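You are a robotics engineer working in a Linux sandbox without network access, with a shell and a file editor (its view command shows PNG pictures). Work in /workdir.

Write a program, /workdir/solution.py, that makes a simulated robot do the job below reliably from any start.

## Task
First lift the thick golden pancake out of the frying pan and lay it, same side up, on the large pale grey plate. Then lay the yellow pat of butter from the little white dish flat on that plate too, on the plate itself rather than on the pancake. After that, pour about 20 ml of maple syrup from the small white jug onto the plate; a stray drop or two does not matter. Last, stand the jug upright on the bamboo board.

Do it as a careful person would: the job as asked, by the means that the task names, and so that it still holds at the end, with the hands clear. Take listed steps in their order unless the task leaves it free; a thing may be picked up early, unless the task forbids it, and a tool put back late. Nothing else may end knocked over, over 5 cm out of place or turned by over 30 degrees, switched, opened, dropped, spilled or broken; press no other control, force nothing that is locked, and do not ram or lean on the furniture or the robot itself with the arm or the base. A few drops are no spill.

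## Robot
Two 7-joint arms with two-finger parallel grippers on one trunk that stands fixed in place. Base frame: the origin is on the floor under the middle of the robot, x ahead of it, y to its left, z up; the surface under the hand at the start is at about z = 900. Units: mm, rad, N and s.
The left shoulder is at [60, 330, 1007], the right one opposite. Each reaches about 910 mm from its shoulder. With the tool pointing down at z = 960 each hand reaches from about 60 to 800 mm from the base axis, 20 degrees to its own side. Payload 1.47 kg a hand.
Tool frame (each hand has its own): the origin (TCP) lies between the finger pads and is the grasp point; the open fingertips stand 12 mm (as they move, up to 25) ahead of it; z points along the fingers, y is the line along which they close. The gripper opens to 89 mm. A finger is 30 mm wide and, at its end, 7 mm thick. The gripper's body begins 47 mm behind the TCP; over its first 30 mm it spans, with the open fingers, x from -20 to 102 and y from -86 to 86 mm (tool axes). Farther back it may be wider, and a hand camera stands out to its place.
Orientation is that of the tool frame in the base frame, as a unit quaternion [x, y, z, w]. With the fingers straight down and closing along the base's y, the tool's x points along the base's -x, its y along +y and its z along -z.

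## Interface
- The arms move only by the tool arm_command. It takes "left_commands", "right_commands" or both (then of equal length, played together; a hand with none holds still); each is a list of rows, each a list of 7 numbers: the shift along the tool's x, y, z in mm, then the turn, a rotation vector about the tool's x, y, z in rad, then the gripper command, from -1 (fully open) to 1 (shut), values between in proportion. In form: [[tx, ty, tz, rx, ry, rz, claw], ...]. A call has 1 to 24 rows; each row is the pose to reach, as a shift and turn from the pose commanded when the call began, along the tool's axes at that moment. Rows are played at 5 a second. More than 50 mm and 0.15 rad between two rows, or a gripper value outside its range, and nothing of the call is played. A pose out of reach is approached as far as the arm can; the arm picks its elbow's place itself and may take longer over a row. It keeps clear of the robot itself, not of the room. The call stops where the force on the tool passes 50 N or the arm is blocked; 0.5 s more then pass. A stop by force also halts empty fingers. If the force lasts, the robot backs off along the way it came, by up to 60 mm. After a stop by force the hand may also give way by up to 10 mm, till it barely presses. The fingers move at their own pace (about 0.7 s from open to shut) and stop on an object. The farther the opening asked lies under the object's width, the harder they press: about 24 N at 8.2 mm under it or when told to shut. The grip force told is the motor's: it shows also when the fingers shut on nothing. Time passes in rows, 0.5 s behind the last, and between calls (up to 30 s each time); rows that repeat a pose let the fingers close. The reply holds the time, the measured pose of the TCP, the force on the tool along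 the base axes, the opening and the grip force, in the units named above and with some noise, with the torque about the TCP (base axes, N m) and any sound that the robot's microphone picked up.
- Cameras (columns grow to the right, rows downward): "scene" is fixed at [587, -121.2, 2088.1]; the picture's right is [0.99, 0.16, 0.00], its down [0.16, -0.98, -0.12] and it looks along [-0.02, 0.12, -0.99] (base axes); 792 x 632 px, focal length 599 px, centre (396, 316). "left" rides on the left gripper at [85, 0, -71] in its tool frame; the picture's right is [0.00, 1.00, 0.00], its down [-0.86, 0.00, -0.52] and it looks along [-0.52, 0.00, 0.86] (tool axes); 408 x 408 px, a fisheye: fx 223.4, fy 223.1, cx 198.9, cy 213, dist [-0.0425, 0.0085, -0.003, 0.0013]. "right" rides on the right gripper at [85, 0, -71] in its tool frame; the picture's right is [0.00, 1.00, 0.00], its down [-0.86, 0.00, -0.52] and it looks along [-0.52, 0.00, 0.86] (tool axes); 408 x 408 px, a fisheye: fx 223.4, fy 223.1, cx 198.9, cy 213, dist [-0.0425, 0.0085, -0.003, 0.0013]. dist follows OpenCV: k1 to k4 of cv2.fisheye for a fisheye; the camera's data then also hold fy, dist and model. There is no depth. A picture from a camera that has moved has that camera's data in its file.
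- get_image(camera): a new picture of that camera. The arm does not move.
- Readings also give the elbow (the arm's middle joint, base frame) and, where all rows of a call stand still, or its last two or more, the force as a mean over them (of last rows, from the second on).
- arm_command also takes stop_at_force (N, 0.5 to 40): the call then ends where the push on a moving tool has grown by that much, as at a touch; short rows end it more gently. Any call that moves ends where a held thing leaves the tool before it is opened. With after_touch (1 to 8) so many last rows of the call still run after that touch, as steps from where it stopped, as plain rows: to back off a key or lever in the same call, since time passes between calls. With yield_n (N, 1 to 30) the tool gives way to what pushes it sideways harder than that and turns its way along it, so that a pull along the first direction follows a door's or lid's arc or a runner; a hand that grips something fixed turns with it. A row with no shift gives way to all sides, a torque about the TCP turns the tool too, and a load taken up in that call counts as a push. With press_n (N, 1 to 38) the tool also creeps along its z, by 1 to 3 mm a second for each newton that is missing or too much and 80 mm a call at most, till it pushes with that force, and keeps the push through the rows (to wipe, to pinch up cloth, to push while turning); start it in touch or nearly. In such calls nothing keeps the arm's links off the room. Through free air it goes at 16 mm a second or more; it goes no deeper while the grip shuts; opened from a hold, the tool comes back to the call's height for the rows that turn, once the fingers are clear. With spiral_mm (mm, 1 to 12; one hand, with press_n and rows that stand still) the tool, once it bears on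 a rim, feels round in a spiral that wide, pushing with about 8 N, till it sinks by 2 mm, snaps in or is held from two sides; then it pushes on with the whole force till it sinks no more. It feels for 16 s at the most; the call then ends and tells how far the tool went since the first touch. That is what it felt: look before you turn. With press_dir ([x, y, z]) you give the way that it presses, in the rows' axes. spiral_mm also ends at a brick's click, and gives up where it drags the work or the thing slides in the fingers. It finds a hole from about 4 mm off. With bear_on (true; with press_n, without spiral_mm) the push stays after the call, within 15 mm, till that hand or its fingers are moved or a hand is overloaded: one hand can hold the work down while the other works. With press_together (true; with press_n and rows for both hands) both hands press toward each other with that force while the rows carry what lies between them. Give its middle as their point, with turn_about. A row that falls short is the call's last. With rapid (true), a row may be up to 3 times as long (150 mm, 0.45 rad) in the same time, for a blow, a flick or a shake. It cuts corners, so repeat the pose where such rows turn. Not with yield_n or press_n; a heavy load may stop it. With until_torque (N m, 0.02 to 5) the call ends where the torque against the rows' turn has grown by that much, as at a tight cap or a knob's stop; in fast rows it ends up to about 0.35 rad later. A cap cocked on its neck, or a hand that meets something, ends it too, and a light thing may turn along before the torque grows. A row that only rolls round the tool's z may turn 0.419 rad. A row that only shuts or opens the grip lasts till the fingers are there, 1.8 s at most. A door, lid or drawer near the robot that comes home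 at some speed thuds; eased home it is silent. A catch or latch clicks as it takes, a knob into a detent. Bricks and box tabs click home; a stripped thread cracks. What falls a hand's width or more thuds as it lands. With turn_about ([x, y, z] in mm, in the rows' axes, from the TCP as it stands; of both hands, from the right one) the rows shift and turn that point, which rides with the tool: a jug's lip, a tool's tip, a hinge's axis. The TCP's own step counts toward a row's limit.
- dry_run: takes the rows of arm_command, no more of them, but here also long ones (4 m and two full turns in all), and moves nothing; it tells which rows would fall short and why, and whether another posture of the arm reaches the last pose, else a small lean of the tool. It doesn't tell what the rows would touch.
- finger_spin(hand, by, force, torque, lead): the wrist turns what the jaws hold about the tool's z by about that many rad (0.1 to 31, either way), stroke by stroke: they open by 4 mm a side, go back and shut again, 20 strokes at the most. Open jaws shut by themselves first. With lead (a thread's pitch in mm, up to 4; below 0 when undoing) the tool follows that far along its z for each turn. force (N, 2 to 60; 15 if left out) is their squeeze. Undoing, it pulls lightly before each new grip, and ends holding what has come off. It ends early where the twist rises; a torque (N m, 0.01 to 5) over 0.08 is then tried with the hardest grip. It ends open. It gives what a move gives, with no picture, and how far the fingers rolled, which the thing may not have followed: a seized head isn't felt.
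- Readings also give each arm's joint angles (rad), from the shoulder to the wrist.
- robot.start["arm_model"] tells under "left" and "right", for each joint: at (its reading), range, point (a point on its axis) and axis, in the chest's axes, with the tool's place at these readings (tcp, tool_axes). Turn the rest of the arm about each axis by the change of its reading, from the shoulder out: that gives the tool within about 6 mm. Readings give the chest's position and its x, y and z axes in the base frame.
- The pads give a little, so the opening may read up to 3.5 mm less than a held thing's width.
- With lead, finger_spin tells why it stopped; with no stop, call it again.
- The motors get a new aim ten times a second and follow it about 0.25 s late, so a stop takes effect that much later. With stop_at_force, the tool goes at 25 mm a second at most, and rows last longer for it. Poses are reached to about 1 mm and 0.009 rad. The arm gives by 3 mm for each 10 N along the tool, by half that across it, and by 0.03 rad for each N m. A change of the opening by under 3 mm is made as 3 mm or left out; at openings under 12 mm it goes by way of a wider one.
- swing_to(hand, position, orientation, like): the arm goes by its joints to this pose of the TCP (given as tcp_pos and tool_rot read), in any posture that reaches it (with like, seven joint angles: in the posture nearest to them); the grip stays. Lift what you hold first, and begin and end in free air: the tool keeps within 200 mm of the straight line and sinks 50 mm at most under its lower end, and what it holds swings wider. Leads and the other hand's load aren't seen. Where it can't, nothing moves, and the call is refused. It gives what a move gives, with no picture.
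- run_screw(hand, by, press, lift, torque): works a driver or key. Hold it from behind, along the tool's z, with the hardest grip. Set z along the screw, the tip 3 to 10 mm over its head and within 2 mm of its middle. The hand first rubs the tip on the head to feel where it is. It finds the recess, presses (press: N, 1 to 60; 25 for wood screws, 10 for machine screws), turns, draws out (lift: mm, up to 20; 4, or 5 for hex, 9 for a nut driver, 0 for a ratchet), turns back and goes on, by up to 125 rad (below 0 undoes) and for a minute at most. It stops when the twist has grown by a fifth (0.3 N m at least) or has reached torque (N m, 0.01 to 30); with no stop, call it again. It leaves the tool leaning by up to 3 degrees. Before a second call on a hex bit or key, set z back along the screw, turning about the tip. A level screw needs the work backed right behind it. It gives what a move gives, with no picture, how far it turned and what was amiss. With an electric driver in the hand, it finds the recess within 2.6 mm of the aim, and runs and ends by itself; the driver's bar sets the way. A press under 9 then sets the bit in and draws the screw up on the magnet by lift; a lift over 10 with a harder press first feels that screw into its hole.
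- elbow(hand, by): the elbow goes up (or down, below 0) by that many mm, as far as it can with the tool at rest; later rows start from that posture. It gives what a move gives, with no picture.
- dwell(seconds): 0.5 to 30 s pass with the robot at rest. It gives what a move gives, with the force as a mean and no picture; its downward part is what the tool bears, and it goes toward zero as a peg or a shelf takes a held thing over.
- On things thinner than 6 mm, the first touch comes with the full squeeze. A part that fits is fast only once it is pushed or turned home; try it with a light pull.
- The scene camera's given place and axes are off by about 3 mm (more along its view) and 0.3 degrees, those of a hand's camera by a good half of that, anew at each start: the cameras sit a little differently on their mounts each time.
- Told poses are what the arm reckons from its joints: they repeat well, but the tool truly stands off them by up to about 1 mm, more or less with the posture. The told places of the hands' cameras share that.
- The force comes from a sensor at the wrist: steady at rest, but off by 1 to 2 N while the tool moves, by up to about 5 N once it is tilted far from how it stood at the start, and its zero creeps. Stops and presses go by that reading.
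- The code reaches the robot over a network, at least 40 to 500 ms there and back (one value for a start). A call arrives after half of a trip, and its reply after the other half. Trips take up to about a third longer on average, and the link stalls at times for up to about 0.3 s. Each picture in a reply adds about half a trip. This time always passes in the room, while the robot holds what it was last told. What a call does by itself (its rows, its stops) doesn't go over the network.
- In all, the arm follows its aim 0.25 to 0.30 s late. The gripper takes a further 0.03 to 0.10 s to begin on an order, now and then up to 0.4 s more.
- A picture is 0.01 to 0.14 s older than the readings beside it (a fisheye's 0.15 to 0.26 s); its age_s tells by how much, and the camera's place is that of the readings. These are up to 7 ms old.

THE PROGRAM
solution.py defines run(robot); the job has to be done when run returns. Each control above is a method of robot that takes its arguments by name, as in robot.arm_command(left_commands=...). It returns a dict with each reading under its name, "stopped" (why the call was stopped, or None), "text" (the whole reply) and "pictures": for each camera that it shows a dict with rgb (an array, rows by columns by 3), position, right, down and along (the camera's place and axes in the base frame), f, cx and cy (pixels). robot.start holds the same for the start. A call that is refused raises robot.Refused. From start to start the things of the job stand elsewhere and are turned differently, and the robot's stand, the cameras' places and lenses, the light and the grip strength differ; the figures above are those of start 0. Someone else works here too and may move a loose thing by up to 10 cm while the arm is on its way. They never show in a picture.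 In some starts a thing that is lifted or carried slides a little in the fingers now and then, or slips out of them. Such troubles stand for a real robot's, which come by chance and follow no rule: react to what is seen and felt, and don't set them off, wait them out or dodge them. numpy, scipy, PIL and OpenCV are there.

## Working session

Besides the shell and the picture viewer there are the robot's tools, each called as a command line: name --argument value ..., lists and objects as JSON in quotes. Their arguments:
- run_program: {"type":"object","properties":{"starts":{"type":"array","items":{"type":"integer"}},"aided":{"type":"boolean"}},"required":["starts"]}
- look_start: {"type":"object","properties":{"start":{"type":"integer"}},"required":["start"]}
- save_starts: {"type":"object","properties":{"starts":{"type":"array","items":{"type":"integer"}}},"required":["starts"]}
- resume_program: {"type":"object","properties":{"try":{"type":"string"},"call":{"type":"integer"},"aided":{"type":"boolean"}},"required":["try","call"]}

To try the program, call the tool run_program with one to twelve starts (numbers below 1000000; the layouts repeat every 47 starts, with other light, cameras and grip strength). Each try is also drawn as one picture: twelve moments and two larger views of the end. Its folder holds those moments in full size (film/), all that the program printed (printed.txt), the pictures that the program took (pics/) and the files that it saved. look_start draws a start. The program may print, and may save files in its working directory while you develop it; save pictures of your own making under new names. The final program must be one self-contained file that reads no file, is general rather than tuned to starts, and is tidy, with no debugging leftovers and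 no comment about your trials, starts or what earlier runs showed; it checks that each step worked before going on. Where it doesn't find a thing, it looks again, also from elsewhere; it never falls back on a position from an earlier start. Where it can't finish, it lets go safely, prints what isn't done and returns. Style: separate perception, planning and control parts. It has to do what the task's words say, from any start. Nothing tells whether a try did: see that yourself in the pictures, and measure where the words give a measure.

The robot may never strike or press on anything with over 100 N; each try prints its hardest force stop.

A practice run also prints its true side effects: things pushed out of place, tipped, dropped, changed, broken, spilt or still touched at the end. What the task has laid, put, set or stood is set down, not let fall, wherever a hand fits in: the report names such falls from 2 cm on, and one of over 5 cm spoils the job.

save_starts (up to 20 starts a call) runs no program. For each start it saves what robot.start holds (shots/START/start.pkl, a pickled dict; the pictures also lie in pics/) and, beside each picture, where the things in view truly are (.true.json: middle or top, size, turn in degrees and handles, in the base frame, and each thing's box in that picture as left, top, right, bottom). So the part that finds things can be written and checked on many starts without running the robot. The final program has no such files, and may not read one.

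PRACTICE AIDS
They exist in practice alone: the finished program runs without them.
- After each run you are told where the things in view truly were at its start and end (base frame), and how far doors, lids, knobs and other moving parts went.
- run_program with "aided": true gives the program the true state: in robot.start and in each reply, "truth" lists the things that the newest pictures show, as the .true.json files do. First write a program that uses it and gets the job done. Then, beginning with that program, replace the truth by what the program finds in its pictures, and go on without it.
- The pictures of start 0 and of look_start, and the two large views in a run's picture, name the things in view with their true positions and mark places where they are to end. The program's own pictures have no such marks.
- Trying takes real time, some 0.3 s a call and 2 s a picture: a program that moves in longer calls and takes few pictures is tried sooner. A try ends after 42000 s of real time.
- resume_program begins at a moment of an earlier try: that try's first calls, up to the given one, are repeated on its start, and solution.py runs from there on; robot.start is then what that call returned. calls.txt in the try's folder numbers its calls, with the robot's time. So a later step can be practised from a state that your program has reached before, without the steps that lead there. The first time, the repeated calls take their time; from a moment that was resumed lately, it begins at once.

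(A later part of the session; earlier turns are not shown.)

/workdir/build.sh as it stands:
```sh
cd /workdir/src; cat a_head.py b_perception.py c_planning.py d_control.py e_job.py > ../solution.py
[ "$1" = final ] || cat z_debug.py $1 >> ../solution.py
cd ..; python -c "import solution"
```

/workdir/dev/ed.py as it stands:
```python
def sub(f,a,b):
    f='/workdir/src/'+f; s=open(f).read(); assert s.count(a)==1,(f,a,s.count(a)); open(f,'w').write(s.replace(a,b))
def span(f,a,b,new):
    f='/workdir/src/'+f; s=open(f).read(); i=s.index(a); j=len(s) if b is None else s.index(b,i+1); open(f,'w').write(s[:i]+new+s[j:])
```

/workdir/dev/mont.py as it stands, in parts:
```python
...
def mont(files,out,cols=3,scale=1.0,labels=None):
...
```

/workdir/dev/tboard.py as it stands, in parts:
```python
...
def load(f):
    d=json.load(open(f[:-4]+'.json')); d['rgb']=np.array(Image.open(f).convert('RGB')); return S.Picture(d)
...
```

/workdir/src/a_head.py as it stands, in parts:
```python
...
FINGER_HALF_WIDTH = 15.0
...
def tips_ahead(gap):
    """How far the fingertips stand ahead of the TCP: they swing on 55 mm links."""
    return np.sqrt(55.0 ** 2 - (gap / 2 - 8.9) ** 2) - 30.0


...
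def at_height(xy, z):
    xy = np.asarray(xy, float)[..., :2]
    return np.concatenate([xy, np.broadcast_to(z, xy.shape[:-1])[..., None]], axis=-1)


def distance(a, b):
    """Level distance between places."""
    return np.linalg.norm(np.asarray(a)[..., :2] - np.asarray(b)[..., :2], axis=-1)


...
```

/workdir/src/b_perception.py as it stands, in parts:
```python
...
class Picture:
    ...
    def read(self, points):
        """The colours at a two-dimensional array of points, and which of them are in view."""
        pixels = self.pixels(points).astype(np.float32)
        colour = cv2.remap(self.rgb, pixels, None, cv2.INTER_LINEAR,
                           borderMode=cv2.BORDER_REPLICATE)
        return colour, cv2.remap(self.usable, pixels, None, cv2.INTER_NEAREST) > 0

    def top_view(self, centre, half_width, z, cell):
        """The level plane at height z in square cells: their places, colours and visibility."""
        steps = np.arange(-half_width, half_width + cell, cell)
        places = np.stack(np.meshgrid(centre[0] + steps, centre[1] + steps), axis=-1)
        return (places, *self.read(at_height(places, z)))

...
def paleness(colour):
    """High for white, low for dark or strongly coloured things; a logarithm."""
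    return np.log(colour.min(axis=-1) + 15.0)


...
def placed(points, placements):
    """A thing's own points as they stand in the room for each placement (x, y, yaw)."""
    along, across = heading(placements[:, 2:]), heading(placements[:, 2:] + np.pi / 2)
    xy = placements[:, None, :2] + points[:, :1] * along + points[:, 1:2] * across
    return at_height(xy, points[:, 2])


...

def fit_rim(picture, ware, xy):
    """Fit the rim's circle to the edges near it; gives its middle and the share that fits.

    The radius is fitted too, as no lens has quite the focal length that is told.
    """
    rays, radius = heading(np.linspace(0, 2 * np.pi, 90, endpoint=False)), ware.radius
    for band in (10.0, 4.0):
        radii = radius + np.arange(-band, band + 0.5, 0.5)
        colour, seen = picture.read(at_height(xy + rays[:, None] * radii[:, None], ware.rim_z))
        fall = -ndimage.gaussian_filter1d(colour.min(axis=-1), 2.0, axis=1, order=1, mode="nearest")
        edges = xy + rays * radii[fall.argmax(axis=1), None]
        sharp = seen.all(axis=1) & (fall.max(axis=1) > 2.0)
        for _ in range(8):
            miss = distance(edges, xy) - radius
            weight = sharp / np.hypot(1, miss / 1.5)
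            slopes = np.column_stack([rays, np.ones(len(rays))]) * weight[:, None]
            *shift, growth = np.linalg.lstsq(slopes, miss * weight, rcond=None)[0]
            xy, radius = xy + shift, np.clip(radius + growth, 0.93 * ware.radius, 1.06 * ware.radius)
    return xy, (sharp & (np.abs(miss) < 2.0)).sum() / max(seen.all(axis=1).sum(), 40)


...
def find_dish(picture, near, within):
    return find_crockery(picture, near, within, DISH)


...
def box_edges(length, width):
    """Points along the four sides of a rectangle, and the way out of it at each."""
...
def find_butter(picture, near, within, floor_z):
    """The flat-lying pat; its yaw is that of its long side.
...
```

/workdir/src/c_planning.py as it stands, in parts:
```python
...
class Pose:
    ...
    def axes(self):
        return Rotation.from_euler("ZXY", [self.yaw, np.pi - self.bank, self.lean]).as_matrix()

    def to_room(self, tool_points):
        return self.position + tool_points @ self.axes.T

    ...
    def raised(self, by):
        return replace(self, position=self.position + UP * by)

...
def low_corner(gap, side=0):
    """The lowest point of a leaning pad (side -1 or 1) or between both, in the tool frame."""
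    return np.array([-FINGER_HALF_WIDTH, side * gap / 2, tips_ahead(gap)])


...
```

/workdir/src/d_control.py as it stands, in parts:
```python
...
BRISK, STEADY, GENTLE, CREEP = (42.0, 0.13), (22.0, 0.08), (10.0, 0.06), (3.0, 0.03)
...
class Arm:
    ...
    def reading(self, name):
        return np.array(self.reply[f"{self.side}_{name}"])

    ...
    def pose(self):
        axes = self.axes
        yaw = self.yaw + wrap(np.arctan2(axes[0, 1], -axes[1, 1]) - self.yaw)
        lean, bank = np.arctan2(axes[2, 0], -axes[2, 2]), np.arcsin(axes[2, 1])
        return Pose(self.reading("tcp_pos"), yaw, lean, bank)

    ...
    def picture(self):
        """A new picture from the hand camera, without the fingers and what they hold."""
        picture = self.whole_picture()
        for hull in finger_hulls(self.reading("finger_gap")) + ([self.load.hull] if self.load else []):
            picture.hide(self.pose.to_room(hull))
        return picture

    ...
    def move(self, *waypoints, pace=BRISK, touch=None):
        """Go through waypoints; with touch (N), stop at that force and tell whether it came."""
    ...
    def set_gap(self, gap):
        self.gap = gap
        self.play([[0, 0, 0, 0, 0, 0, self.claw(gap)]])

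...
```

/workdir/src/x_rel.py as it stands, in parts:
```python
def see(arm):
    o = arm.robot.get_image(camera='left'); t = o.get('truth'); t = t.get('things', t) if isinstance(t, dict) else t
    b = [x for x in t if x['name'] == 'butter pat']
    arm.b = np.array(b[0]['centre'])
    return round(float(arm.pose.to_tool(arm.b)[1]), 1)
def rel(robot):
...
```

run_program --starts '[42,83,1004,2013,3022,4031,5040,6049,7058,8067,9076,10085]'

```text
start 42: the program ran to its end; ended at 238 s after 124 calls; force stops 0; side effects: none; picture: runs/047_start42/film.png
truly, at the start (base frame, mm): golden pancake middle [799.0, 359.0, 960.0]; serving plate middle [440.0, 150.0, 912.0], turned -90.0 degrees; butter pat middle [420.0, 350.0, 914.0]; syrup jug middle [372.0, -37.0, 940.0], turned -30.0 degrees; bamboo board top [712.0, -160.0, 918.0], turned -90.0 degrees; butter dish middle [420.0, 350.0, 910.0], turned -90.0 degrees; oven temperature dial middle [287.0, 315.0, 806.0], turned to 0.0 degrees (shut 0.0, open 260.0)
truly, at the end (base frame, mm): golden pancake middle [481.0, 167.0, 922.0]; serving plate middle [440.0, 150.0, 912.0], turned -90.0 degrees; butter pat middle [397.0, 186.0, 912.0]; syrup jug middle [707.0, -116.0, 958.0], turned -155.0 degrees; bamboo board top [712.0, -160.0, 918.0], turned -90.0 degrees; butter dish middle [420.0, 350.0, 910.0], turned -90.0 degrees; back left knob middle [627.0, 525.0, 916.0], turned to 0.0 degrees (shut 0.0, open 160.0); oven temperature dial middle [287.0, 315.0, 806.0], turned to 0.0 degrees (shut 0.0, open 260.0); small dark pancake middle [642.0, -528.0, 929.0]; back right knob middle [627.0, 445.0, 916.0], turned to 0.0 degrees (shut 0.0, open 160.0); front left knob middle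 [627.0, 605.0, 916.0], turned to 0.0 degrees (shut 0.0, open 160.0)
truly, parts that move: oven temperature dial turns from 0 (shut) to 260 (open) degrees: 0 at the start, 0 to 0 on the way, 0 at the end; oven mode dial turns from 0 (shut) to 270 (open) degrees: 0 at the start, 0 to 0 on the way, 0 at the end; back left knob turns from 0 (shut) to 160 (open) degrees: 0 at the start, 0 to 0 on the way, 0 at the end; back right knob turns from 0 (shut) to 160 (open) degrees: 0 at the start, 0 to 0 on the way, 0 at the end; front left knob turns from 0 (shut) to 160 (open) degrees: 0 at the start, 0 to 0 on the way, 0 at the end; front right knob turns from 0 (shut) to 160 (open) degrees: 0 at the start, 0 to 0 on the way, 0 at the end; top kitchen unit drawer slides from 0 (shut) to 475 (open) mm: 0 at the start, 0 to 0 on the way, 0 at the end
Poured about 20 ml of syrup.
All done.

start 83: the simulator could not run this start; take another

start 1004: the program ran to its end; ended at 171 s after 112 calls; force stops 0; side effects: none; picture: runs/047_start1004/film.png
truly, at the start (base frame, mm): golden pancake middle [749.0, 359.0, 960.0]; serving plate middle [358.0, 144.0, 912.0], turned 78.0 degrees; butter pat middle [370.0, 350.0, 914.0]; syrup jug middle [300.0, -183.0, 940.0], turned -144.0 degrees; bamboo board top [662.0, -160.0, 918.0], turned -90.0 degrees; butter dish middle [370.0, 350.0, 910.0], turned -90.0 degrees
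truly, at the end (base frame, mm): golden pancake middle [400.0, 162.0, 922.0]; serving plate middle [358.0, 144.0, 912.0], turned 78.0 degrees; butter pat middle [316.0, 182.0, 912.0]; syrup jug middle [639.0, -128.0, 958.0], turned -162.0 degrees; bamboo board top [662.0, -160.0, 918.0], turned -90.0 degrees; butter dish middle [370.0, 350.0, 910.0], turned -90.0 degrees; back left knob middle [577.0, 525.0, 916.0], turned to 0.0 degrees (shut 0.0, open 160.0); small dark pancake middle [592.0, -528.0, 929.0]; back right knob middle [577.0, 445.0, 916.0], turned to 0.0 degrees (shut 0.0, open 160.0); front left knob middle [577.0, 605.0, 916.0], turned to 0.0 degrees (shut 0.0, open 160.0); front right knob middle [577.0, 365.0, 916.0], turned to 0.0 degrees (shut 0.0, open 160.0)
truly, parts that move: back left knob turns from 0 (shut) to 160 (open) degrees: 0 at the start, 0 to 0 on the way, 0 at the end; back right knob turns from 0 (shut) to 160 (open) degrees: 0 at the start, 0 to 0 on the way, 0 at the end; front left knob turns from 0 (shut) to 160 (open) degrees: 0 at the start, 0 to 0 on the way, 0 at the end; front right knob turns from 0 (shut) to 160 (open) degrees: 0 at the start, 0 to 0 on the way, 0 at the end; oven mode dial turns from 0 (shut) to 270 (open) degrees: 0 at the start, 0 to 0 on the way, 0 at the end; oven temperature dial turns from 0 (shut) to 260 (open) degrees: 0 at the start, 0 to 0 on the way, 0 at the end; top kitchen unit drawer slides from 0 (shut) to 475 (open) mm: 0 at the start, 0 to 0 on the way, 0 at the end; second kitchen unit drawer slides from 0 (shut) to 475 (open) mm: 0 at the start, 0 to 0 on the way, 0 at the end
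Poured about 21 ml of syrup.
All done.

start 2013: the program ran to its end; ended at 185 s after 116 calls; force stops 0; side effects: none; picture: runs/047_start2013/film.png
truly, at the start (base frame, mm): golden pancake middle [749.0, 359.0, 960.0]; serving plate middle [390.0, 150.0, 912.0], turned -90.0 degrees; butter pat middle [370.0, 350.0, 914.0]; syrup jug middle [428.0, -276.0, 940.0], turned 23.0 degrees; bamboo board top [662.0, -160.0, 918.0], turned -90.0 degrees; butter dish middle [370.0, 350.0, 910.0], turned -90.0 degrees; front right knob middle [577.0, 365.0, 916.0], turned to 0.0 degrees (shut 0.0, open 160.0); bamboo board middle [662.0, -160.0, 909.0], turned -90.0 degrees; back right knob middle [577.0, 445.0, 916.0], turned to 0.0 degrees (shut 0.0, open 160.0); fork middle [650.0, -202.0, 929.0], turned -2.0 degrees
truly, at the end (base frame, mm): golden pancake middle [431.0, 164.0, 922.0]; serving plate middle [390.0, 150.0, 912.0], turned -90.0 degrees; butter pat middle [349.0, 190.0, 912.0]; syrup jug middle [635.0, -127.0, 958.0], turned -153.0 degrees; bamboo board top [662.0, -160.0, 918.0], turned -90.0 degrees; butter dish middle [370.0, 350.0, 910.0], turned -90.0 degrees; back left knob middle [577.0, 525.0, 916.0], turned to 0.0 degrees (shut 0.0, open 160.0); small dark pancake middle [592.0, -528.0, 929.0]; back right knob middle [577.0, 445.0, 916.0], turned to 0.0 degrees (shut 0.0, open 160.0); front left knob middle [577.0, 605.0, 916.0], turned to 0.0 degrees (shut 0.0, open 160.0); front right knob middle [577.0, 365.0, 916.0], turned to 0.0 degrees (shut 0.0, open 160.0)
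truly, parts that move: front right knob turns from 0 (shut) to 160 (open) degrees: 0 at the start, 0 to 0 on the way, 0 at the end; back right knob turns from 0 (shut) to 160 (open) degrees: 0 at the start, 0 to 0 on the way, 0 at the end; back left knob turns from 0 (shut) to 160 (open) degrees: 0 at the start, 0 to 0 on the way, 0 at the end; front left knob turns from 0 (shut) to 160 (open) degrees: 0 at the start, 0 to 0 on the way, 0 at the end; oven mode dial turns from 0 (shut) to 270 (open) degrees: 0 at the start, 0 to 0 on the way, 0 at the end; oven temperature dial turns from 0 (shut) to 260 (open) degrees: 0 at the start, 0 to 0 on the way, 0 at the end; top kitchen unit drawer slides from 0 (shut) to 475 (open) mm: 0 at the start, 0 to 0 on the way, 0 at the end
Poured about 20 ml of syrup.
All done.

start 3022: the program ran to its end; ended at 205 s after 129 calls; force stops 0; side effects: none; picture: runs/047_start3022/film.png
truly, at the start (base frame, mm): golden pancake middle [799.0, 359.0, 960.0]; serving plate middle [440.0, 150.0, 912.0], turned -90.0 degrees; butter pat middle [420.0, 350.0, 914.0]; syrup jug middle [405.0, -261.0, 940.0], turned 20.0 degrees; bamboo board top [712.0, -160.0, 918.0], turned -90.0 degrees; butter dish middle [420.0, 350.0, 910.0], turned -90.0 degrees; oven temperature dial middle [287.0, 315.0, 806.0], turned to 0.0 degrees (shut 0.0, open 260.0)
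truly, at the end (base frame, mm): golden pancake middle [483.0, 166.0, 922.0]; serving plate middle [440.0, 150.0, 912.0], turned -90.0 degrees; butter pat middle [400.0, 191.0, 912.0]; syrup jug middle [686.0, -131.0, 958.0], turned -168.0 degrees; bamboo board top [712.0, -160.0, 918.0], turned -90.0 degrees; butter dish middle [420.0, 350.0, 910.0], turned -90.0 degrees; oven mode dial middle [287.0, 655.0, 806.0], turned to 0.0 degrees (shut 0.0, open 270.0); back left knob middle [627.0, 525.0, 916.0], turned to 0.0 degrees (shut 0.0, open 160.0); oven temperature dial middle [287.0, 315.0, 806.0], turned to 0.0 degrees (shut 0.0, open 260.0); back right knob middle [627.0, 445.0, 916.0], turned to 0.0 degrees (shut 0.0, open 160.0); small dark pancake middle [642.0, -528.0, 929.0]; front left knob middle [627.0, 605.0, 916.0], turned to 0.0 degrees (shut 0.0, open 160.0)
truly, parts that move: oven temperature dial turns from 0 (shut) to 260 (open) degrees: 0 at the start, 0 to 0 on the way, 0 at the end; oven mode dial turns from 0 (shut) to 270 (open) degrees: 0 at the start, 0 to 0 on the way, 0 at the end; back left knob turns from 0 (shut) to 160 (open) degrees: 0 at the start, 0 to 0 on the way, 0 at the end; back right knob turns from 0 (shut) to 160 (open) degrees: 0 at the start, 0 to 0 on the way, 0 at the end; front left knob turns from 0 (shut) to 160 (open) degrees: 0 at the start, 0 to 0 on the way, 0 at the end; front right knob turns from 0 (shut) to 160 (open) degrees: 0 at the start, 0 to 0 on the way, 0 at the end; top kitchen unit drawer slides from 0 (shut) to 475 (open) mm: 0 at the start, 0 to 0 on the way, 0 at the end; second kitchen unit drawer slides from 0 (shut) to 475 (open) mm: 0 at the start, 0 to 0 on the way, 0 at the end
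Could not pour the syrup at this attempt: the load slipped
Poured about 21 ml of syrup.
All done.

start 4031: the simulator could not run this start; take another

start 5040: the program ran to its end; ended at 181 s after 109 calls; force stops 0; side effects: none; picture: runs/047_start5040/film.png
truly, at the start (base frame, mm): golden pancake middle [849.0, 359.0, 960.0]; serving plate middle [481.0, 95.0, 912.0], turned 91.0 degrees; butter pat middle [470.0, 350.0, 914.0]; syrup jug middle [531.0, -207.0, 940.0], turned -165.0 degrees; bamboo board top [762.0, -160.0, 918.0], turned -90.0 degrees; butter dish middle [470.0, 350.0, 910.0], turned -90.0 degrees; oven temperature dial middle [337.0, 315.0, 806.0], turned to 0.0 degrees (shut 0.0, open 260.0)
truly, at the end (base frame, mm): golden pancake middle [523.0, 115.0, 923.0]; serving plate middle [481.0, 95.0, 912.0], turned 91.0 degrees; butter pat middle [436.0, 133.0, 912.0]; syrup jug middle [726.0, -127.0, 958.0], turned -163.0 degrees; bamboo board top [762.0, -160.0, 918.0], turned -90.0 degrees; butter dish middle [470.0, 350.0, 910.0], turned -90.0 degrees; oven temperature dial middle [337.0, 315.0, 806.0], turned to 0.0 degrees (shut 0.0, open 260.0)
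truly, parts that move: oven temperature dial turns from 0 (shut) to 260 (open) degrees: 0 at the start, 0 to 0 on the way, 0 at the end; oven mode dial turns from 0 (shut) to 270 (open) degrees: 0 at the start, 0 to 0 on the way, 0 at the end; front right knob turns from 0 (shut) to 160 (open) degrees: 0 at the start, 0 to 0 on the way, 0 at the end; top kitchen unit drawer slides from 0 (shut) to 475 (open) mm: 0 at the start, 0 to 0 on the way, 0 at the end; back right knob turns from 0 (shut) to 160 (open) degrees: 0 at the start, 0 to 0 on the way, 0 at the end; back left knob turns from 0 (shut) to 160 (open) degrees: 0 at the start, 0 to 0 on the way, 0 at the end; front left knob turns from 0 (shut) to 160 (open) degrees: 0 at the start, 0 to 0 on the way, 0 at the end; second kitchen unit drawer slides from 0 (shut) to 475 (open) mm: 0 at the start, 0 to 0 on the way, 0 at the end
Poured about 19 ml of syrup.
All done.

start 6049: the program ran to its end; ended at 224 s after 120 calls; force stops 0; side effects: none; picture: runs/047_start6049/film.png
truly, at the start (base frame, mm): golden pancake middle [749.0, 309.0, 960.0]; serving plate middle [364.0, 82.0, 912.0], turned -2.0 degrees; butter pat middle [370.0, 300.0, 914.0]; syrup jug middle [403.0, -332.0, 940.0], turned -10.0 degrees; bamboo board top [662.0, -210.0, 918.0], turned -90.0 degrees; butter dish middle [370.0, 300.0, 910.0], turned -90.0 degrees; front right knob middle [577.0, 315.0, 916.0], turned to 0.0 degrees (shut 0.0, open 160.0); bamboo board middle [662.0, -210.0, 909.0], turned -90.0 degrees; back right knob middle [577.0, 395.0, 916.0], turned to 0.0 degrees (shut 0.0, open 160.0); oven temperature dial middle [237.0, 265.0, 806.0], turned to 0.0 degrees (shut 0.0,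 open 260.0); fork middle [650.0, -252.0, 929.0], turned -2.0 degrees
truly, at the end (base frame, mm): golden pancake middle [407.0, 101.0, 922.0]; serving plate middle [364.0, 82.0, 912.0], turned -2.0 degrees; butter pat middle [321.0, 120.0, 912.0]; syrup jug middle [646.0, -181.0, 958.0], turned -163.0 degrees; bamboo board top [662.0, -210.0, 918.0], turned -90.0 degrees; butter dish middle [370.0, 300.0, 910.0], turned -90.0 degrees; back left knob middle [577.0, 475.0, 916.0], turned to 0.0 degrees (shut 0.0, open 160.0); front left knob middle [577.0, 555.0, 916.0], turned to 0.0 degrees (shut 0.0, open 160.0); small dark pancake middle [592.0, -578.0, 929.0]; back right knob middle [577.0, 395.0, 916.0], turned to 0.0 degrees (shut 0.0, open 160.0); oven mode dial middle [237.0, 605.0, 806.0], turned to 0.0 degrees (shut 0.0, open 270.0); front right knob middle [577.0, 315.0, 916.0], turned to 0.0 degrees (shut 0.0, open 160.0)
truly, parts that move: front right knob turns from 0 (shut) to 160 (open) degrees: 0 at the start, 0 to 0 on the way, 0 at the end; back right knob turns from 0 (shut) to 160 (open) degrees: 0 at the start, 0 to 0 on the way, 0 at the end; oven temperature dial turns from 0 (shut) to 260 (open) degrees: 0 at the start, 0 to 0 on the way, 0 at the end; back left knob turns from 0 (shut) to 160 (open) degrees: 0 at the start, 0 to 0 on the way, 0 at the end; front left knob turns from 0 (shut) to 160 (open) degrees: 0 at the start, 0 to 0 on the way, 0 at the end; oven mode dial turns from 0 (shut) to 270 (open) degrees: 0 at the start, 0 to 0 on the way, 0 at the end; top kitchen unit drawer slides from 0 (shut) to 475 (open) mm: 0 at the start, 0 to 0 on the way, 0 at the end
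Poured about 20 ml of syrup.
All done.

start 7058: the program ran to its end; ended at 183 s after 111 calls; force stops 0; side effects: none; picture: runs/047_start7058/film.png
truly, at the start (base frame, mm): golden pancake middle [749.0, 359.0, 960.0]; serving plate middle [390.0, 150.0, 912.0], turned -90.0 degrees; butter pat middle [370.0, 350.0, 914.0]; syrup jug middle [360.0, -273.0, 940.0], turned -62.0 degrees; bamboo board top [662.0, -160.0, 918.0], turned -90.0 degrees; butter dish middle [370.0, 350.0, 910.0], turned -90.0 degrees; oven temperature dial middle [237.0, 315.0, 806.0], turned to 0.0 degrees (shut 0.0, open 260.0); front right knob middle [577.0, 365.0, 916.0], turned to 0.0 degrees (shut 0.0, open 160.0); top kitchen unit drawer middle [497.0, -92.0, 778.0], slid to 0.0 (shut 0.0, open 475.0); back right knob middle [577.0, 445.0, 916.0], turned to 0.0 degrees (shut 0.0, open 160.0); bamboo board middle [662.0, -160.0, 909.0], turned -90.0 degrees
truly, at the end (base frame, mm): golden pancake middle [435.0, 168.0, 923.0]; serving plate middle [390.0, 150.0, 912.0], turned -90.0 degrees; butter pat middle [346.0, 190.0, 912.0]; syrup jug middle [646.0, -133.0, 958.0], turned -163.0 degrees; bamboo board top [662.0, -160.0, 918.0], turned -90.0 degrees; butter dish middle [370.0, 350.0, 910.0], turned -90.0 degrees; back left knob middle [577.0, 525.0, 916.0], turned to 0.0 degrees (shut 0.0, open 160.0); small dark pancake middle [592.0, -528.0, 929.0]; back right knob middle [577.0, 445.0, 916.0], turned to 0.0 degrees (shut 0.0, open 160.0); front left knob middle [577.0, 605.0, 916.0], turned to 0.0 degrees (shut 0.0, open 160.0); front right knob middle [577.0, 365.0, 916.0], turned to 0.0 degrees (shut 0.0, open 160.0); oven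 temperature dial middle [237.0, 315.0, 806.0], turned to 0.0 degrees (shut 0.0, open 260.0)
truly, parts that move: oven temperature dial turns from 0 (shut) to 260 (open) degrees: 0 at the start, 0 to 0 on the way, 0 at the end; front right knob turns from 0 (shut) to 160 (open) degrees: 0 at the start, 0 to 0 on the way, 0 at the end; top kitchen unit drawer slides from 0 (shut) to 475 (open) mm: 0 at the start, 0 to 0 on the way, 0 at the end; back right knob turns from 0 (shut) to 160 (open) degrees: 0 at the start, 0 to 0 on the way, 0 at the end; back left knob turns from 0 (shut) to 160 (open) degrees: 0 at the start, 0 to 0 on the way, 0 at the end; front left knob turns from 0 (shut) to 160 (open) degrees: 0 at the start, 0 to 0 on the way, 0 at the end; oven mode dial turns from 0 (shut) to 270 (open) degrees: 0 at the start, 0 to 0 on the way, 0 at the end; second kitchen unit drawer slides from 0 (shut) to 475 (open) mm: 0 at the start, 0 to 0 on the way, 0 at the end
Poured about 20 ml of syrup.
All done.

start 8067: the program ran to its end; ended at 197 s after 145 calls; force stops 0; side effects: none; picture: runs/047_start8067/film.png
truly, at the start (base frame, mm): golden pancake middle [749.0, 409.0, 960.0]; serving plate middle [350.0, 143.0, 912.0], turned -172.0 degrees; butter pat middle [370.0, 400.0, 914.0]; syrup jug middle [340.0, -168.0, 940.0], turned -120.0 degrees; bamboo board top [662.0, -110.0, 918.0], turned -90.0 degrees; butter dish middle [370.0, 400.0, 910.0], turned -90.0 degrees; top kitchen unit drawer middle [497.0, -42.0, 778.0], slid to 0.0 (shut 0.0, open 475.0); bamboo board middle [662.0, -110.0, 909.0], turned -90.0 degrees; oven temperature dial middle [237.0, 365.0, 806.0], turned to 0.0 degrees (shut 0.0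, open 260.0); fork middle [650.0, -152.0, 929.0], turned -2.0 degrees
truly, at the end (base frame, mm): golden pancake middle [390.0, 164.0, 922.0]; serving plate middle [350.0, 143.0, 912.0], turned -172.0 degrees; butter pat middle [380.0, 416.0, 920.0]; syrup jug middle [340.0, -168.0, 940.0], turned -120.0 degrees; bamboo board top [662.0, -110.0, 918.0], turned -90.0 degrees; butter dish middle [370.0, 400.0, 910.0], turned -90.0 degrees; back right knob middle [577.0, 495.0, 916.0], turned to 0.0 degrees (shut 0.0, open 160.0); small dark pancake middle [592.0, -478.0, 929.0]; back left knob middle [577.0, 575.0, 916.0], turned to 0.0 degrees (shut 0.0, open 160.0); front right knob middle [577.0, 415.0, 916.0], turned to 0.0 degrees (shut 0.0, open 160.0); front left knob middle [577.0, 655.0, 916.0], turned to 0.0 degrees (shut 0.0, open 160.0)
truly, parts that move: top kitchen unit drawer slides from 0 (shut) to 475 (open) mm: 0 at the start, 0 to 0 on the way, 0 at the end; oven temperature dial turns from 0 (shut) to 260 (open) degrees: 0 at the start, 0 to 0 on the way, 0 at the end; back right knob turns from 0 (shut) to 160 (open) degrees: 0 at the start, 0 to 0 on the way, 0 at the end; back left knob turns from 0 (shut) to 160 (open) degrees: 0 at the start, 0 to 0 on the way, 0 at the end; front right knob turns from 0 (shut) to 160 (open) degrees: 0 at the start, 0 to 0 on the way, 0 at the end; front left knob turns from 0 (shut) to 160 (open) degrees: 0 at the start, 0 to 0 on the way, 0 at the end; oven mode dial turns from 0 (shut) to 270 (open) degrees: 0 at the start, 0 to 0 on the way, 0 at the end; second kitchen unit drawer slides from 0 (shut) to 475 (open) mm: 0 at the start, 0 to 0 on the way, 0 at the end
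Could not lay the butter on the plate at this attempt: the butter is not in the fingers
Could not lay the butter on the plate at this attempt: the left arm fell short of its pose
Could not lay the butter on the plate at this attempt: the butter is not to be seen
Could not lay the butter on the plate at this attempt: the left arm fell short of its pose
Could not lay the butter on the plate at this attempt: the butter is not to be seen
Not done: lay the butter on the plate; pour the syrup; stand the jug on the board

start 9076: the program ran to its end; ended at 136 s after 102 calls; force stops 0; side effects: none; picture: runs/047_start9076/film.png
truly, at the start (base frame, mm): golden pancake middle [749.0, 409.0, 960.0]; serving plate middle [374.0, 106.0, 912.0], turned 0.0 degrees; butter pat middle [370.0, 400.0, 914.0]; syrup jug middle [338.0, -198.0, 940.0], turned -108.0 degrees; bamboo board top [662.0, -110.0, 918.0], turned -90.0 degrees; butter dish middle [370.0, 400.0, 910.0], turned -90.0 degrees
truly, at the end (base frame, mm): golden pancake middle [416.0, 124.0, 922.0]; serving plate middle [374.0, 106.0, 912.0], turned 0.0 degrees; butter pat middle [370.0, 400.0, 914.0]; syrup jug middle [338.0, -198.0, 940.0], turned -108.0 degrees; bamboo board top [662.0, -110.0, 918.0], turned -90.0 degrees; butter dish middle [370.0, 400.0, 910.0], turned -90.0 degrees; back right knob middle [577.0, 495.0, 916.0], turned to 0.0 degrees (shut 0.0, open 160.0); small dark pancake middle [592.0, -478.0, 929.0]; back left knob middle [577.0, 575.0, 916.0], turned to 0.0 degrees (shut 0.0, open 160.0); front right knob middle [577.0, 415.0, 916.0], turned to 0.0 degrees (shut 0.0, open 160.0); oven temperature dial middle [237.0, 365.0, 806.0], turned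 to 0.0 degrees (shut 0.0, open 260.0); front left knob middle [577.0, 655.0, 916.0], turned to 0.0 degrees (shut 0.0, open 160.0)
truly, parts that move: back right knob turns from 0 (shut) to 160 (open) degrees: 0 at the start, 0 to 0 on the way, 0 at the end; back left knob turns from 0 (shut) to 160 (open) degrees: 0 at the start, 0 to 0 on the way, 0 at the end; front right knob turns from 0 (shut) to 160 (open) degrees: 0 at the start, 0 to 0 on the way, 0 at the end; oven temperature dial turns from 0 (shut) to 260 (open) degrees: 0 at the start, 0 to 0 on the way, 0 at the end; front left knob turns from 0 (shut) to 160 (open) degrees: 0 at the start, 0 to 0 on the way, 0 at the end; oven mode dial turns from 0 (shut) to 270 (open) degrees: 0 at the start, 0 to 0 on the way, 0 at the end; top kitchen unit drawer slides from 0 (shut) to 475 (open) mm: 0 at the start, 0 to 0 on the way, 0 at the end; second kitchen unit drawer slides from 0 (shut) to 475 (open) mm: 0 at the start, 0 to 0 on the way, 0 at the end
Could not lay the pancake on the plate at this attempt: the pancake does not lie on the plate
Could not lay the pancake on the plate at this attempt: the pancake is not to be seen
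Could not lay the pancake on the plate at this attempt: the pancake is not to be seen
Could not lay the pancake on the plate at this attempt: the pancake is not to be seen
Could not lay the pancake on the plate at this attempt: the pancake is not to be seen
Not done: lay the pancake on the plate; lay the butter on the plate; pour the syrup; stand the jug on the board

start 10085: the program ran to its end; ended at 173 s after 111 calls; force stops 0; side effects: none; picture: runs/047_start10085/film.png
truly, at the start (base frame, mm): golden pancake middle [799.0, 309.0, 960.0]; serving plate middle [440.0, 100.0, 912.0], turned -90.0 degrees; butter pat middle [420.0, 300.0, 914.0]; syrup jug middle [385.0, -125.0, 940.0], turned -24.0 degrees; bamboo board top [712.0, -210.0, 918.0], turned -90.0 degrees; butter dish middle [420.0, 300.0, 910.0], turned -90.0 degrees
truly, at the end (base frame, mm): golden pancake middle [483.0, 116.0, 922.0]; serving plate middle [440.0, 100.0, 912.0], turned -90.0 degrees; butter pat middle [400.0, 144.0, 912.0]; syrup jug middle [687.0, -181.0, 958.0], turned -163.0 degrees; bamboo board top [712.0, -210.0, 918.0], turned -90.0 degrees; butter dish middle [420.0, 300.0, 910.0], turned -90.0 degrees; back left knob middle [627.0, 475.0, 916.0], turned to 0.0 degrees (shut 0.0, open 160.0); front left knob middle [627.0, 555.0, 916.0], turned to 0.0 degrees (shut 0.0, open 160.0); small dark pancake middle [642.0, -578.0, 929.0]; back right knob middle [627.0, 395.0, 916.0], turned to 0.0 degrees (shut 0.0, open 160.0)
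truly, parts that move: oven mode dial turns from 0 (shut) to 270 (open) degrees: 0 at the start, 0 to 0 on the way, 0 at the end; back left knob turns from 0 (shut) to 160 (open) degrees: 0 at the start, 0 to 0 on the way, 0 at the end; front left knob turns from 0 (shut) to 160 (open) degrees: 0 at the start, 0 to 0 on the way, 0 at the end; back right knob turns from 0 (shut) to 160 (open) degrees: 0 at the start, 0 to 0 on the way, 0 at the end; oven temperature dial turns from 0 (shut) to 260 (open) degrees: 0 at the start, 0 to 0 on the way, 0 at the end; front right knob turns from 0 (shut) to 160 (open) degrees: 0 at the start, 0 to 0 on the way, 0 at the end; top kitchen unit drawer slides from 0 (shut) to 475 (open) mm: 0 at the start, 0 to 0 on the way, 0 at the end
Poured about 20 ml of syrup.
All done.
```

```bash
cd /workdir/dev; cat mont.py; sed -n '26,52p' ../runs/047_start8067/calls.txt | tr '\n' ';'; python - <<'EOF'
import glob,cv2
from mont import mont
a=sorted(glob.glob('../runs/047_start8067/pics/*left.png'))[11:19]; b=sorted(glob.glob('../runs/047_start9076/pics/*left.png'))
fs=a+[b[4],b[9],b[12],sorted(glob.glob('../runs/047_start9076/pics/*scene.png'))[-1]]
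mont([cv2.imread(f)[50:370,40:360].copy() if 'left' in f else cv2.imread(f)[150:470,200:520].copy() for f in fs],'/tmp/m.png',4,1.0,[f.split('/')[-1][:3] for f in fs])
EOF
```

```text
import sys,cv2,numpy as np
def mont(files,out,cols=3,scale=1.0,labels=None):
    ims=[]
    for i,f in enumerate(files):
        im=cv2.imread(f) if isinstance(f,str) else f
        if scale!=1: im=cv2.resize(im,None,fx=scale,fy=scale,interpolation=cv2.INTER_AREA if scale<1 else cv2.INTER_CUBIC)
        im=im.copy()
        l=labels[i] if labels else (f[-28:] if isinstance(f,str) else str(i))
        cv2.putText(im,str(l),(4,14),0,0.45,(0,255,0),1)
        ims.append(im)
    h=max(i.shape[0] for i in ims);w=max(i.shape[1] for i in ims)
    rows=(len(ims)+cols-1)//cols
    M=np.zeros((rows*h,cols*w,3),np.uint8)
    for i,im in enumerate(ims):
        M[i//cols*h:i//cols*h+im.shape[0],i%cols*w:i%cols*w+im.shape[1]]=im
    cv2.imwrite(out,M)
if __name__=='__main__':
    mont(sys.argv[4:],sys.argv[1],int(sys.argv[2]),float(sys.argv[3]))
26 37.6 s get_image;27 38.5 s arm_command;28 38.6 s get_image;29 38.7 s get_image;30 41.4 s arm_command;31 41.5 s get_image;32 42.4 s arm_command;33 42.5 s get_image;34 43.8 s arm_command;35 45.2 s arm_command;36 47.2 s arm_command;37 48.1 s arm_command;38 49.7 s arm_command;39 52.5 s arm_command;40 52.6 s get_image;41 53.4 s arm_command;42 53.5 s get_image;43 53.7 s get_image;44 54.8 s arm_command;45 56.0 s arm_command;46 57.1 s arm_command;47 59.3 s arm_command;48 59.4 s get_image;49 60.5 s arm_command;50 60.6 s get_image;51 61.9 s arm_command;52 61.9 s get_image;
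```

View /tmp/m.png

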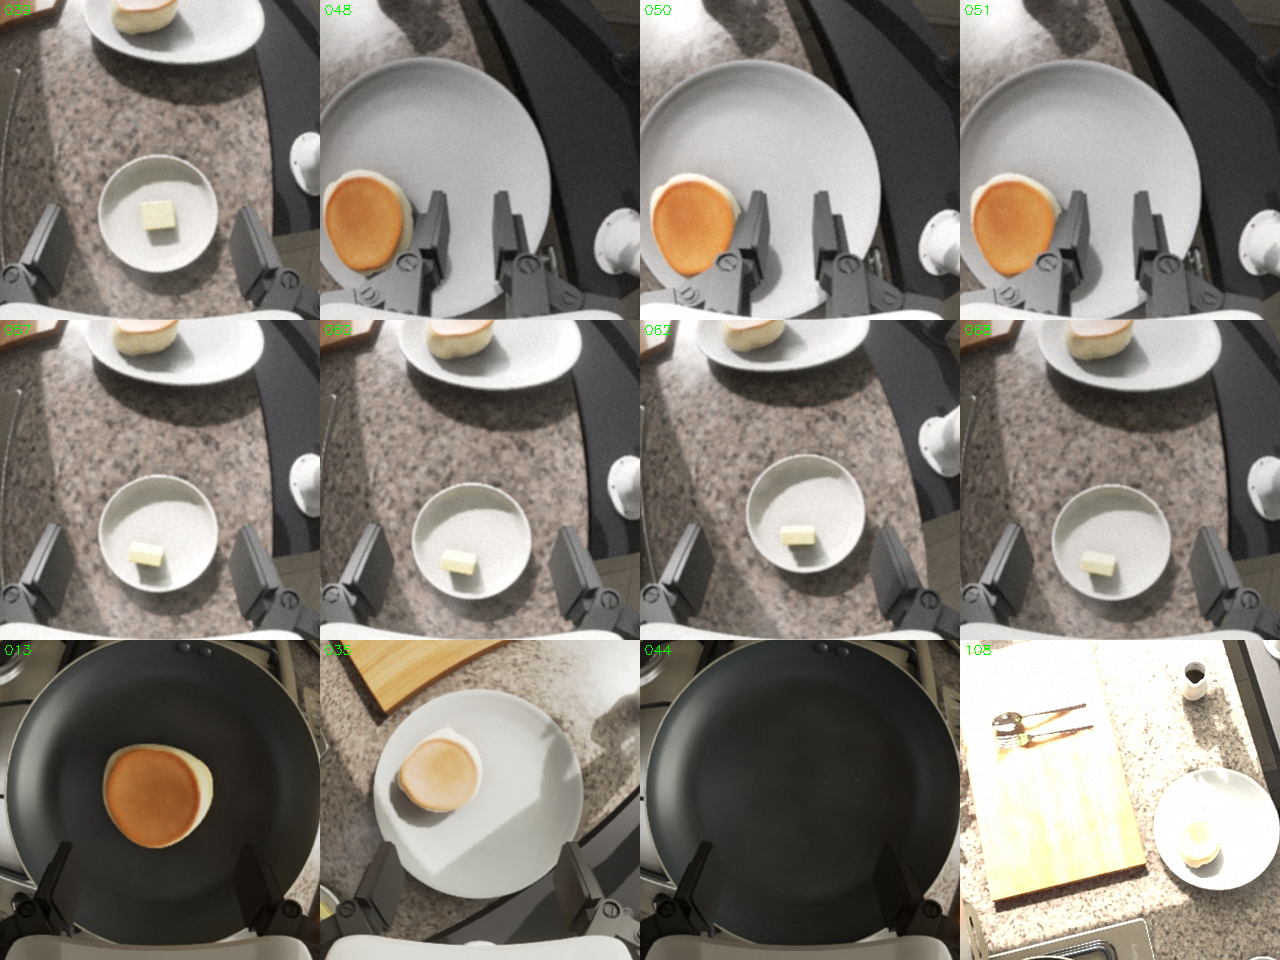

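```bash
cd /workdir; cp src/x_rel0.txt src/x_rel.py; cat >> src/x_rel.py <<'EOF'
    arm.gap = 42.; p = arm.pose
    def st(): see(arm); return f"{np.round(arm.b - arm.pose.to_room(low_corner(25)), 1)} gap {arm.reading('finger_gap')} F{arm.reading('grasp_force')}"
    print(p, st())
    arm.set_gap(24.7); print(st())
    for h in (5, 10, 20, 42):
        arm.move(p.raised(h), pace=GENTLE); print(h, st())
    arm.move(replace(p.raised(42), position=p.position + [0, -60, 42]), pace=STEADY); print(st())
def run(robot): rel(robot)
EOF
bash build.sh x_rel.py
```

```text
(no output)
```

resume_program --try "047_start8067" --call 36 --aided true

```text
start 8067: the program ran to its end; ended at 54 s after 13 calls; force stops 0; side effects: none; picture: runs/048_start8067/film.png
truly, at the start (base frame, mm): golden pancake middle [749.0, 409.0, 960.0]; serving plate middle [350.0, 143.0, 912.0], turned -172.0 degrees; butter pat middle [370.0, 400.0, 914.0]; syrup jug middle [340.0, -168.0, 940.0], turned -120.0 degrees; bamboo board top [662.0, -110.0, 918.0], turned -90.0 degrees; butter dish middle [370.0, 400.0, 910.0], turned -90.0 degrees; top kitchen unit drawer middle [497.0, -42.0, 778.0], slid to 0.0 (shut 0.0, open 475.0); bamboo board middle [662.0, -110.0, 909.0], turned -90.0 degrees; oven temperature dial middle [237.0, 365.0, 806.0], turned to 0.0 degrees (shut 0.0, open 260.0); fork middle [650.0, -152.0, 929.0], turned -2.0 degrees
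truly, at the end (base frame, mm): golden pancake middle [390.0, 164.0, 922.0]; serving plate middle [350.0, 143.0, 912.0], turned -172.0 degrees; butter pat middle [357.0, 400.0, 920.0]; syrup jug middle [340.0, -168.0, 940.0], turned -120.0 degrees; bamboo board top [662.0, -110.0, 918.0], turned -90.0 degrees; butter dish middle [370.0, 400.0, 910.0], turned -90.0 degrees; front right knob middle [577.0, 415.0, 916.0], turned to 0.0 degrees (shut 0.0, open 160.0); back right knob middle [577.0, 495.0, 916.0], turned to 0.0 degrees (shut 0.0, open 160.0); back left knob middle [577.0, 575.0, 916.0], turned to 0.0 degrees (shut 0.0, open 160.0); small dark pancake middle [592.0, -478.0, 929.0]; frying pan middle [842.0, 393.0, 977.0], turned -4.0 degrees
truly, parts that move: top kitchen unit drawer slides from 0 (shut) to 475 (open) mm: 0 at the start, 0 to 0 on the way, 0 at the end; oven temperature dial turns from 0 (shut) to 260 (open) degrees: 0 at the start, 0 to 0 on the way, 0 at the end; back right knob turns from 0 (shut) to 160 (open) degrees: 0 at the start, 0 to 0 on the way, 0 at the end; back left knob turns from 0 (shut) to 160 (open) degrees: 0 at the start, 0 to 0 on the way, 0 at the end; front right knob turns from 0 (shut) to 160 (open) degrees: 0 at the start, 0 to 0 on the way, 0 at the end; front left knob turns from 0 (shut) to 160 (open) degrees: 0 at the start, 0 to 0 on the way, 0 at the end; oven mode dial turns from 0 (shut) to 270 (open) degrees: 0 at the start, 0 to 0 on the way, 0 at the end; second kitchen unit drawer slides from 0 (shut) to 475 (open) mm: 0 at the start, 0 to 0 on the way, 0 at the end
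Pose(position=array([374.4, 409. , 940.5]), yaw=np.float64(-1.5680209924093924), lean=np.float64(0.6945244540599868), bank=np.float64(-0.0035101983767310443)) [-4.5 -4.6  2.2] gap 41.6 F0.1
[-0.4 -6.8  1.9] gap 25.1 F0.9
5 [ 0.1 -6.5 -1. ] gap 24.8 F1.3
10 [ 0.5 -4.9 -3.3] gap 24.8 F0.6
20 [ -5.    9.8 -11.3] gap 24.8 F0.1
42 [-17.9  -5.1 -34. ] gap 24.8 F0.0
[-17.9  55.7 -33.7] gap 24.8 F0.1
```

```bash
cd /workdir; bash build.sh final; cat > dev/tbut.py <<'EOF'
import sys,glob,json,pickle,os,numpy as np
sys.path.insert(0,'/workdir/dev'); from tboard import *
from mont import mont
B={35:(712,-210),37:(662,-160),38:(662,-160),39:(662,-160),40:(662,-110),41:(662,-110),42:(712,-160),43:(662,-160),44:(712,-210),45:(662,-210),46:(662,-160)}
for f in glob.glob('/workdir/shots/*/pics/*scene.true.json'):
    t=json.load(open(f)); t=t.get('things',t) if isinstance(t,dict) else t
    for x in t:
        if x['name']=='bamboo board': B[int(f.split('/')[3])%47]=(x.get('centre') or x.get('top'))[:2]
def cases():
    out={}
    for d in sorted(glob.glob('/workdir/runs/0*')):
        s=int(d.split('start')[1]); c=np.array(B[s%47])+[-292,510]; got=[]
        for f in sorted(glob.glob(d+'/pics/*_left.png')):
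            p=json.load(open(f[:-4]+'.json'))
            if S.distance(p['position'],c)<45 and 1085<p['position'][2]<1120 and p['along'][2]<-.95: got.append(f)
            elif got: break
        if got and int(d.split('/')[-1][:3]) not in range(23,30): out[s]=[(f,c) for f in got[:2]]
    return [(s,f,c) for s in out for f,c in out[s]]
if __name__=='__main__':
    R=[]
    for s,f,c in cases():
        P=load(f); d=S.find_dish(P,c,130)
        if d is None: print(s,'no dish'); continue
        if S.distance(d.xy,c)>8: c=d.xy
        b=S.find_butter(P,d.xy,49.5,908.)
        pl,col,_=P.top_view(c,30,919,0.3); im=np.ascontiguousarray(col[...,::-1].astype(np.uint8))
        if b:
            for q in S.placed(S.box_edges(26,22)[0],np.array([[*b.xy,b.yaw]]))[0]: cv2.circle(im,tuple(((q[:2]-pl[0,0])/0.3).astype(int).tolist()),1,(0,0,255))
        R.append((S.distance(b.xy,c) if b else 99,s,im))
    R.sort(key=lambda r:-r[0]); print(len(R),np.round(np.percentile([r[0] for r in R],[50,80,90,95,100]),1))
    mont([r[2] for r in R[:18]],'/tmp/m.png',6,1,[f'{r[1]} {r[0]:.1f}' for r in R[:18]])
EOF
python dev/tbut.py
```

```text
127 [ 1.9  2.9  3.4  3.7 99. ]
```

View /tmp/m.png

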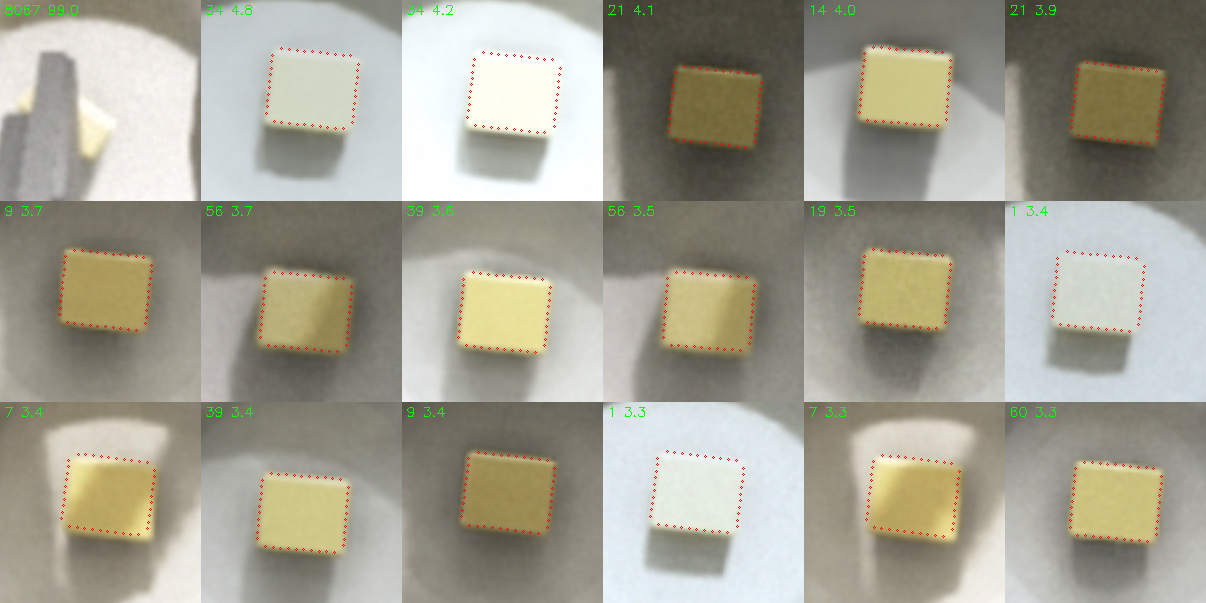

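```bash
cd /workdir; sed -i 's/not in range(23,30)/not in (*range(23,30),*range(31,39),*range(40,44),48)/' dev/tbut.py; sed -i 's/R\[:18\]/R[:6]/g' dev/tbut.py; python dev/tbut.py; cat runs/047_start8067/pics/039_left.json; echo; cat runs/030_start34/pics/000_left.json
```

```text
128 [1.9 2.9 3.4 3.8 6.2]
{"position": [373.2, 388.7, 1104.3], "right": [-1.0, 0.0005, -0.0054], "down": [0.0014, 0.9885, -0.1513], "along": [0.0053, -0.1513, -0.9885], "f": 223.4, "cx": 198.9, "cy": 213.0, "fy": 223.1, "dist": [-0.0425, 0.0085, -0.003, 0.0013], "model": "fisheye", "age_s": 0.195}
{"position": [253.6, 196.4, 1305.8], "right": [0.0008, 1.0, -0.0015], "down": [0.8561, 0.0, 0.5168], "along": [0.5168, -0.0017, -0.8561], "f": 223.4, "cx": 198.9, "cy": 213.0, "fy": 223.1, "dist": [-0.0425, 0.0085, -0.003, 0.0013], "model": "fisheye", "age_s": 0.208}
```

View /tmp/m.png

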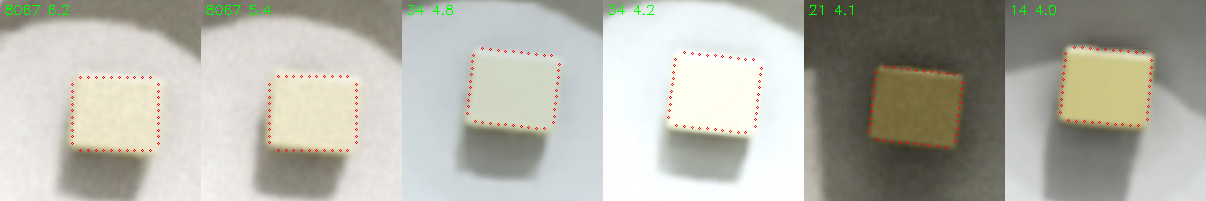

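```bash
cd /workdir; python - <<'EOF'
import sys; sys.path.insert(0,'/workdir/dev')
from ed import *
sub('b_perception.py','''def fit_rim(''','''def find_camera_offset(picture, tool_to_room, gap):
    """How far a hand camera sits off its told place, along its own axes.

    The dark fingertips, seen against a pale ground, show off their places by as much.
    """
    edge = [(x, 0.0) for x in np.linspace(-10, 12, 6)]
    end = [(FINGER_HALF_WIDTH, y) for y in np.linspace(2, 5, 6)]
    outline = np.array([(x, side * (gap / 2 + y), tips_ahead(gap)) for x, y in edge + end for side in (-1, 1)])
    outward = np.array([(0, 1, 0), (0, -1, 0)] * len(edge) + [(0.8, 0, 0.6)] * 2 * len(end))
    offsets = np.array([(*offset, 0.0) for offset in product(np.arange(-8, 8.1, 0.25), repeat=2)])
    beside, on = (
        paleness(picture.read(tool_to_room(outline + way * outward) - (offsets @ picture.axes)[:, None])[0])
        for way in (0.8, -0.8))
    contrast = np.tanh(beside - on).mean(axis=1)
    find_camera_offset.q = contrast.max()
    return offsets[np.argmax(contrast)]


def fit_rim(''')
EOF
bash build.sh final; cat > dev/tcal.py <<'EOF'
from tbut import *
R=[];seen=set()
for s,f,c in cases()[::-1]:
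    if s in seen: continue
    seen.add(s); P=load(f); b=S.find_butter(P,c,20,908.)
    if b is None or S.distance(b.xy,c)>8: continue
    e=P.axes@S.at_height(c-b.xy,0.)
    g=[x for x in sorted(glob.glob(os.path.dirname(f)+'/*_left.png')) if abs(json.load(open(x[:-4]+'.json'))['position'][2]-1146)<4][0]
    Q=load(g); A=np.array([[0,1,0],[-.856,0,-.517],[-.517,0,.856]]); T=Q.axes.T@A; o=Q.position-T@S.CAMERA_IN_TOOL
    off=S.find_camera_offset(Q,lambda p:o+p@T.T,88.8); R.append([s,*e[:2],*off[:2],S.find_camera_offset.q])
R=np.array(R); D=R[:,1:3]-R[:,3:5]
print(len(R),'err mean/std',R[:,1:3].mean(0),R[:,1:3].std(0),'resid mean/std',D.mean(0),D.std(0),'max',np.abs(D-D.mean(0)).max(0),'q',np.sort(R[:,5])[:4])
print(np.round(R[np.argsort(-np.hypot(*R[:,1:3].T))[:5]],1))
EOF
cd dev; python tcal.py
```

```text
64 err mean/std [0.31365187 0.35793563] [1.5539815  1.53605347] resid mean/std [0.12224562 1.84231063] [1.16127889 0.72991849] max [3.00232437 1.56107062] q [0.28889343 0.31641868 0.33871356 0.35673976]
[[ 8.067e+03  4.800e+00 -3.400e+00  3.200e+00 -5.800e+00  4.000e-01]
 [ 3.400e+01  3.300e+00  2.500e+00  4.000e+00 -2.000e-01  5.000e-01]
 [ 2.100e+01  3.800e+00 -3.000e-01  1.800e+00 -1.500e+00  5.000e-01]
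 [ 5.600e+01  2.200e+00 -3.000e+00 -8.000e-01 -4.000e+00  3.000e-01]
 [ 9.000e+00  1.600e+00  2.900e+00  1.800e+00  1.200e+00  7.000e-01]]
```

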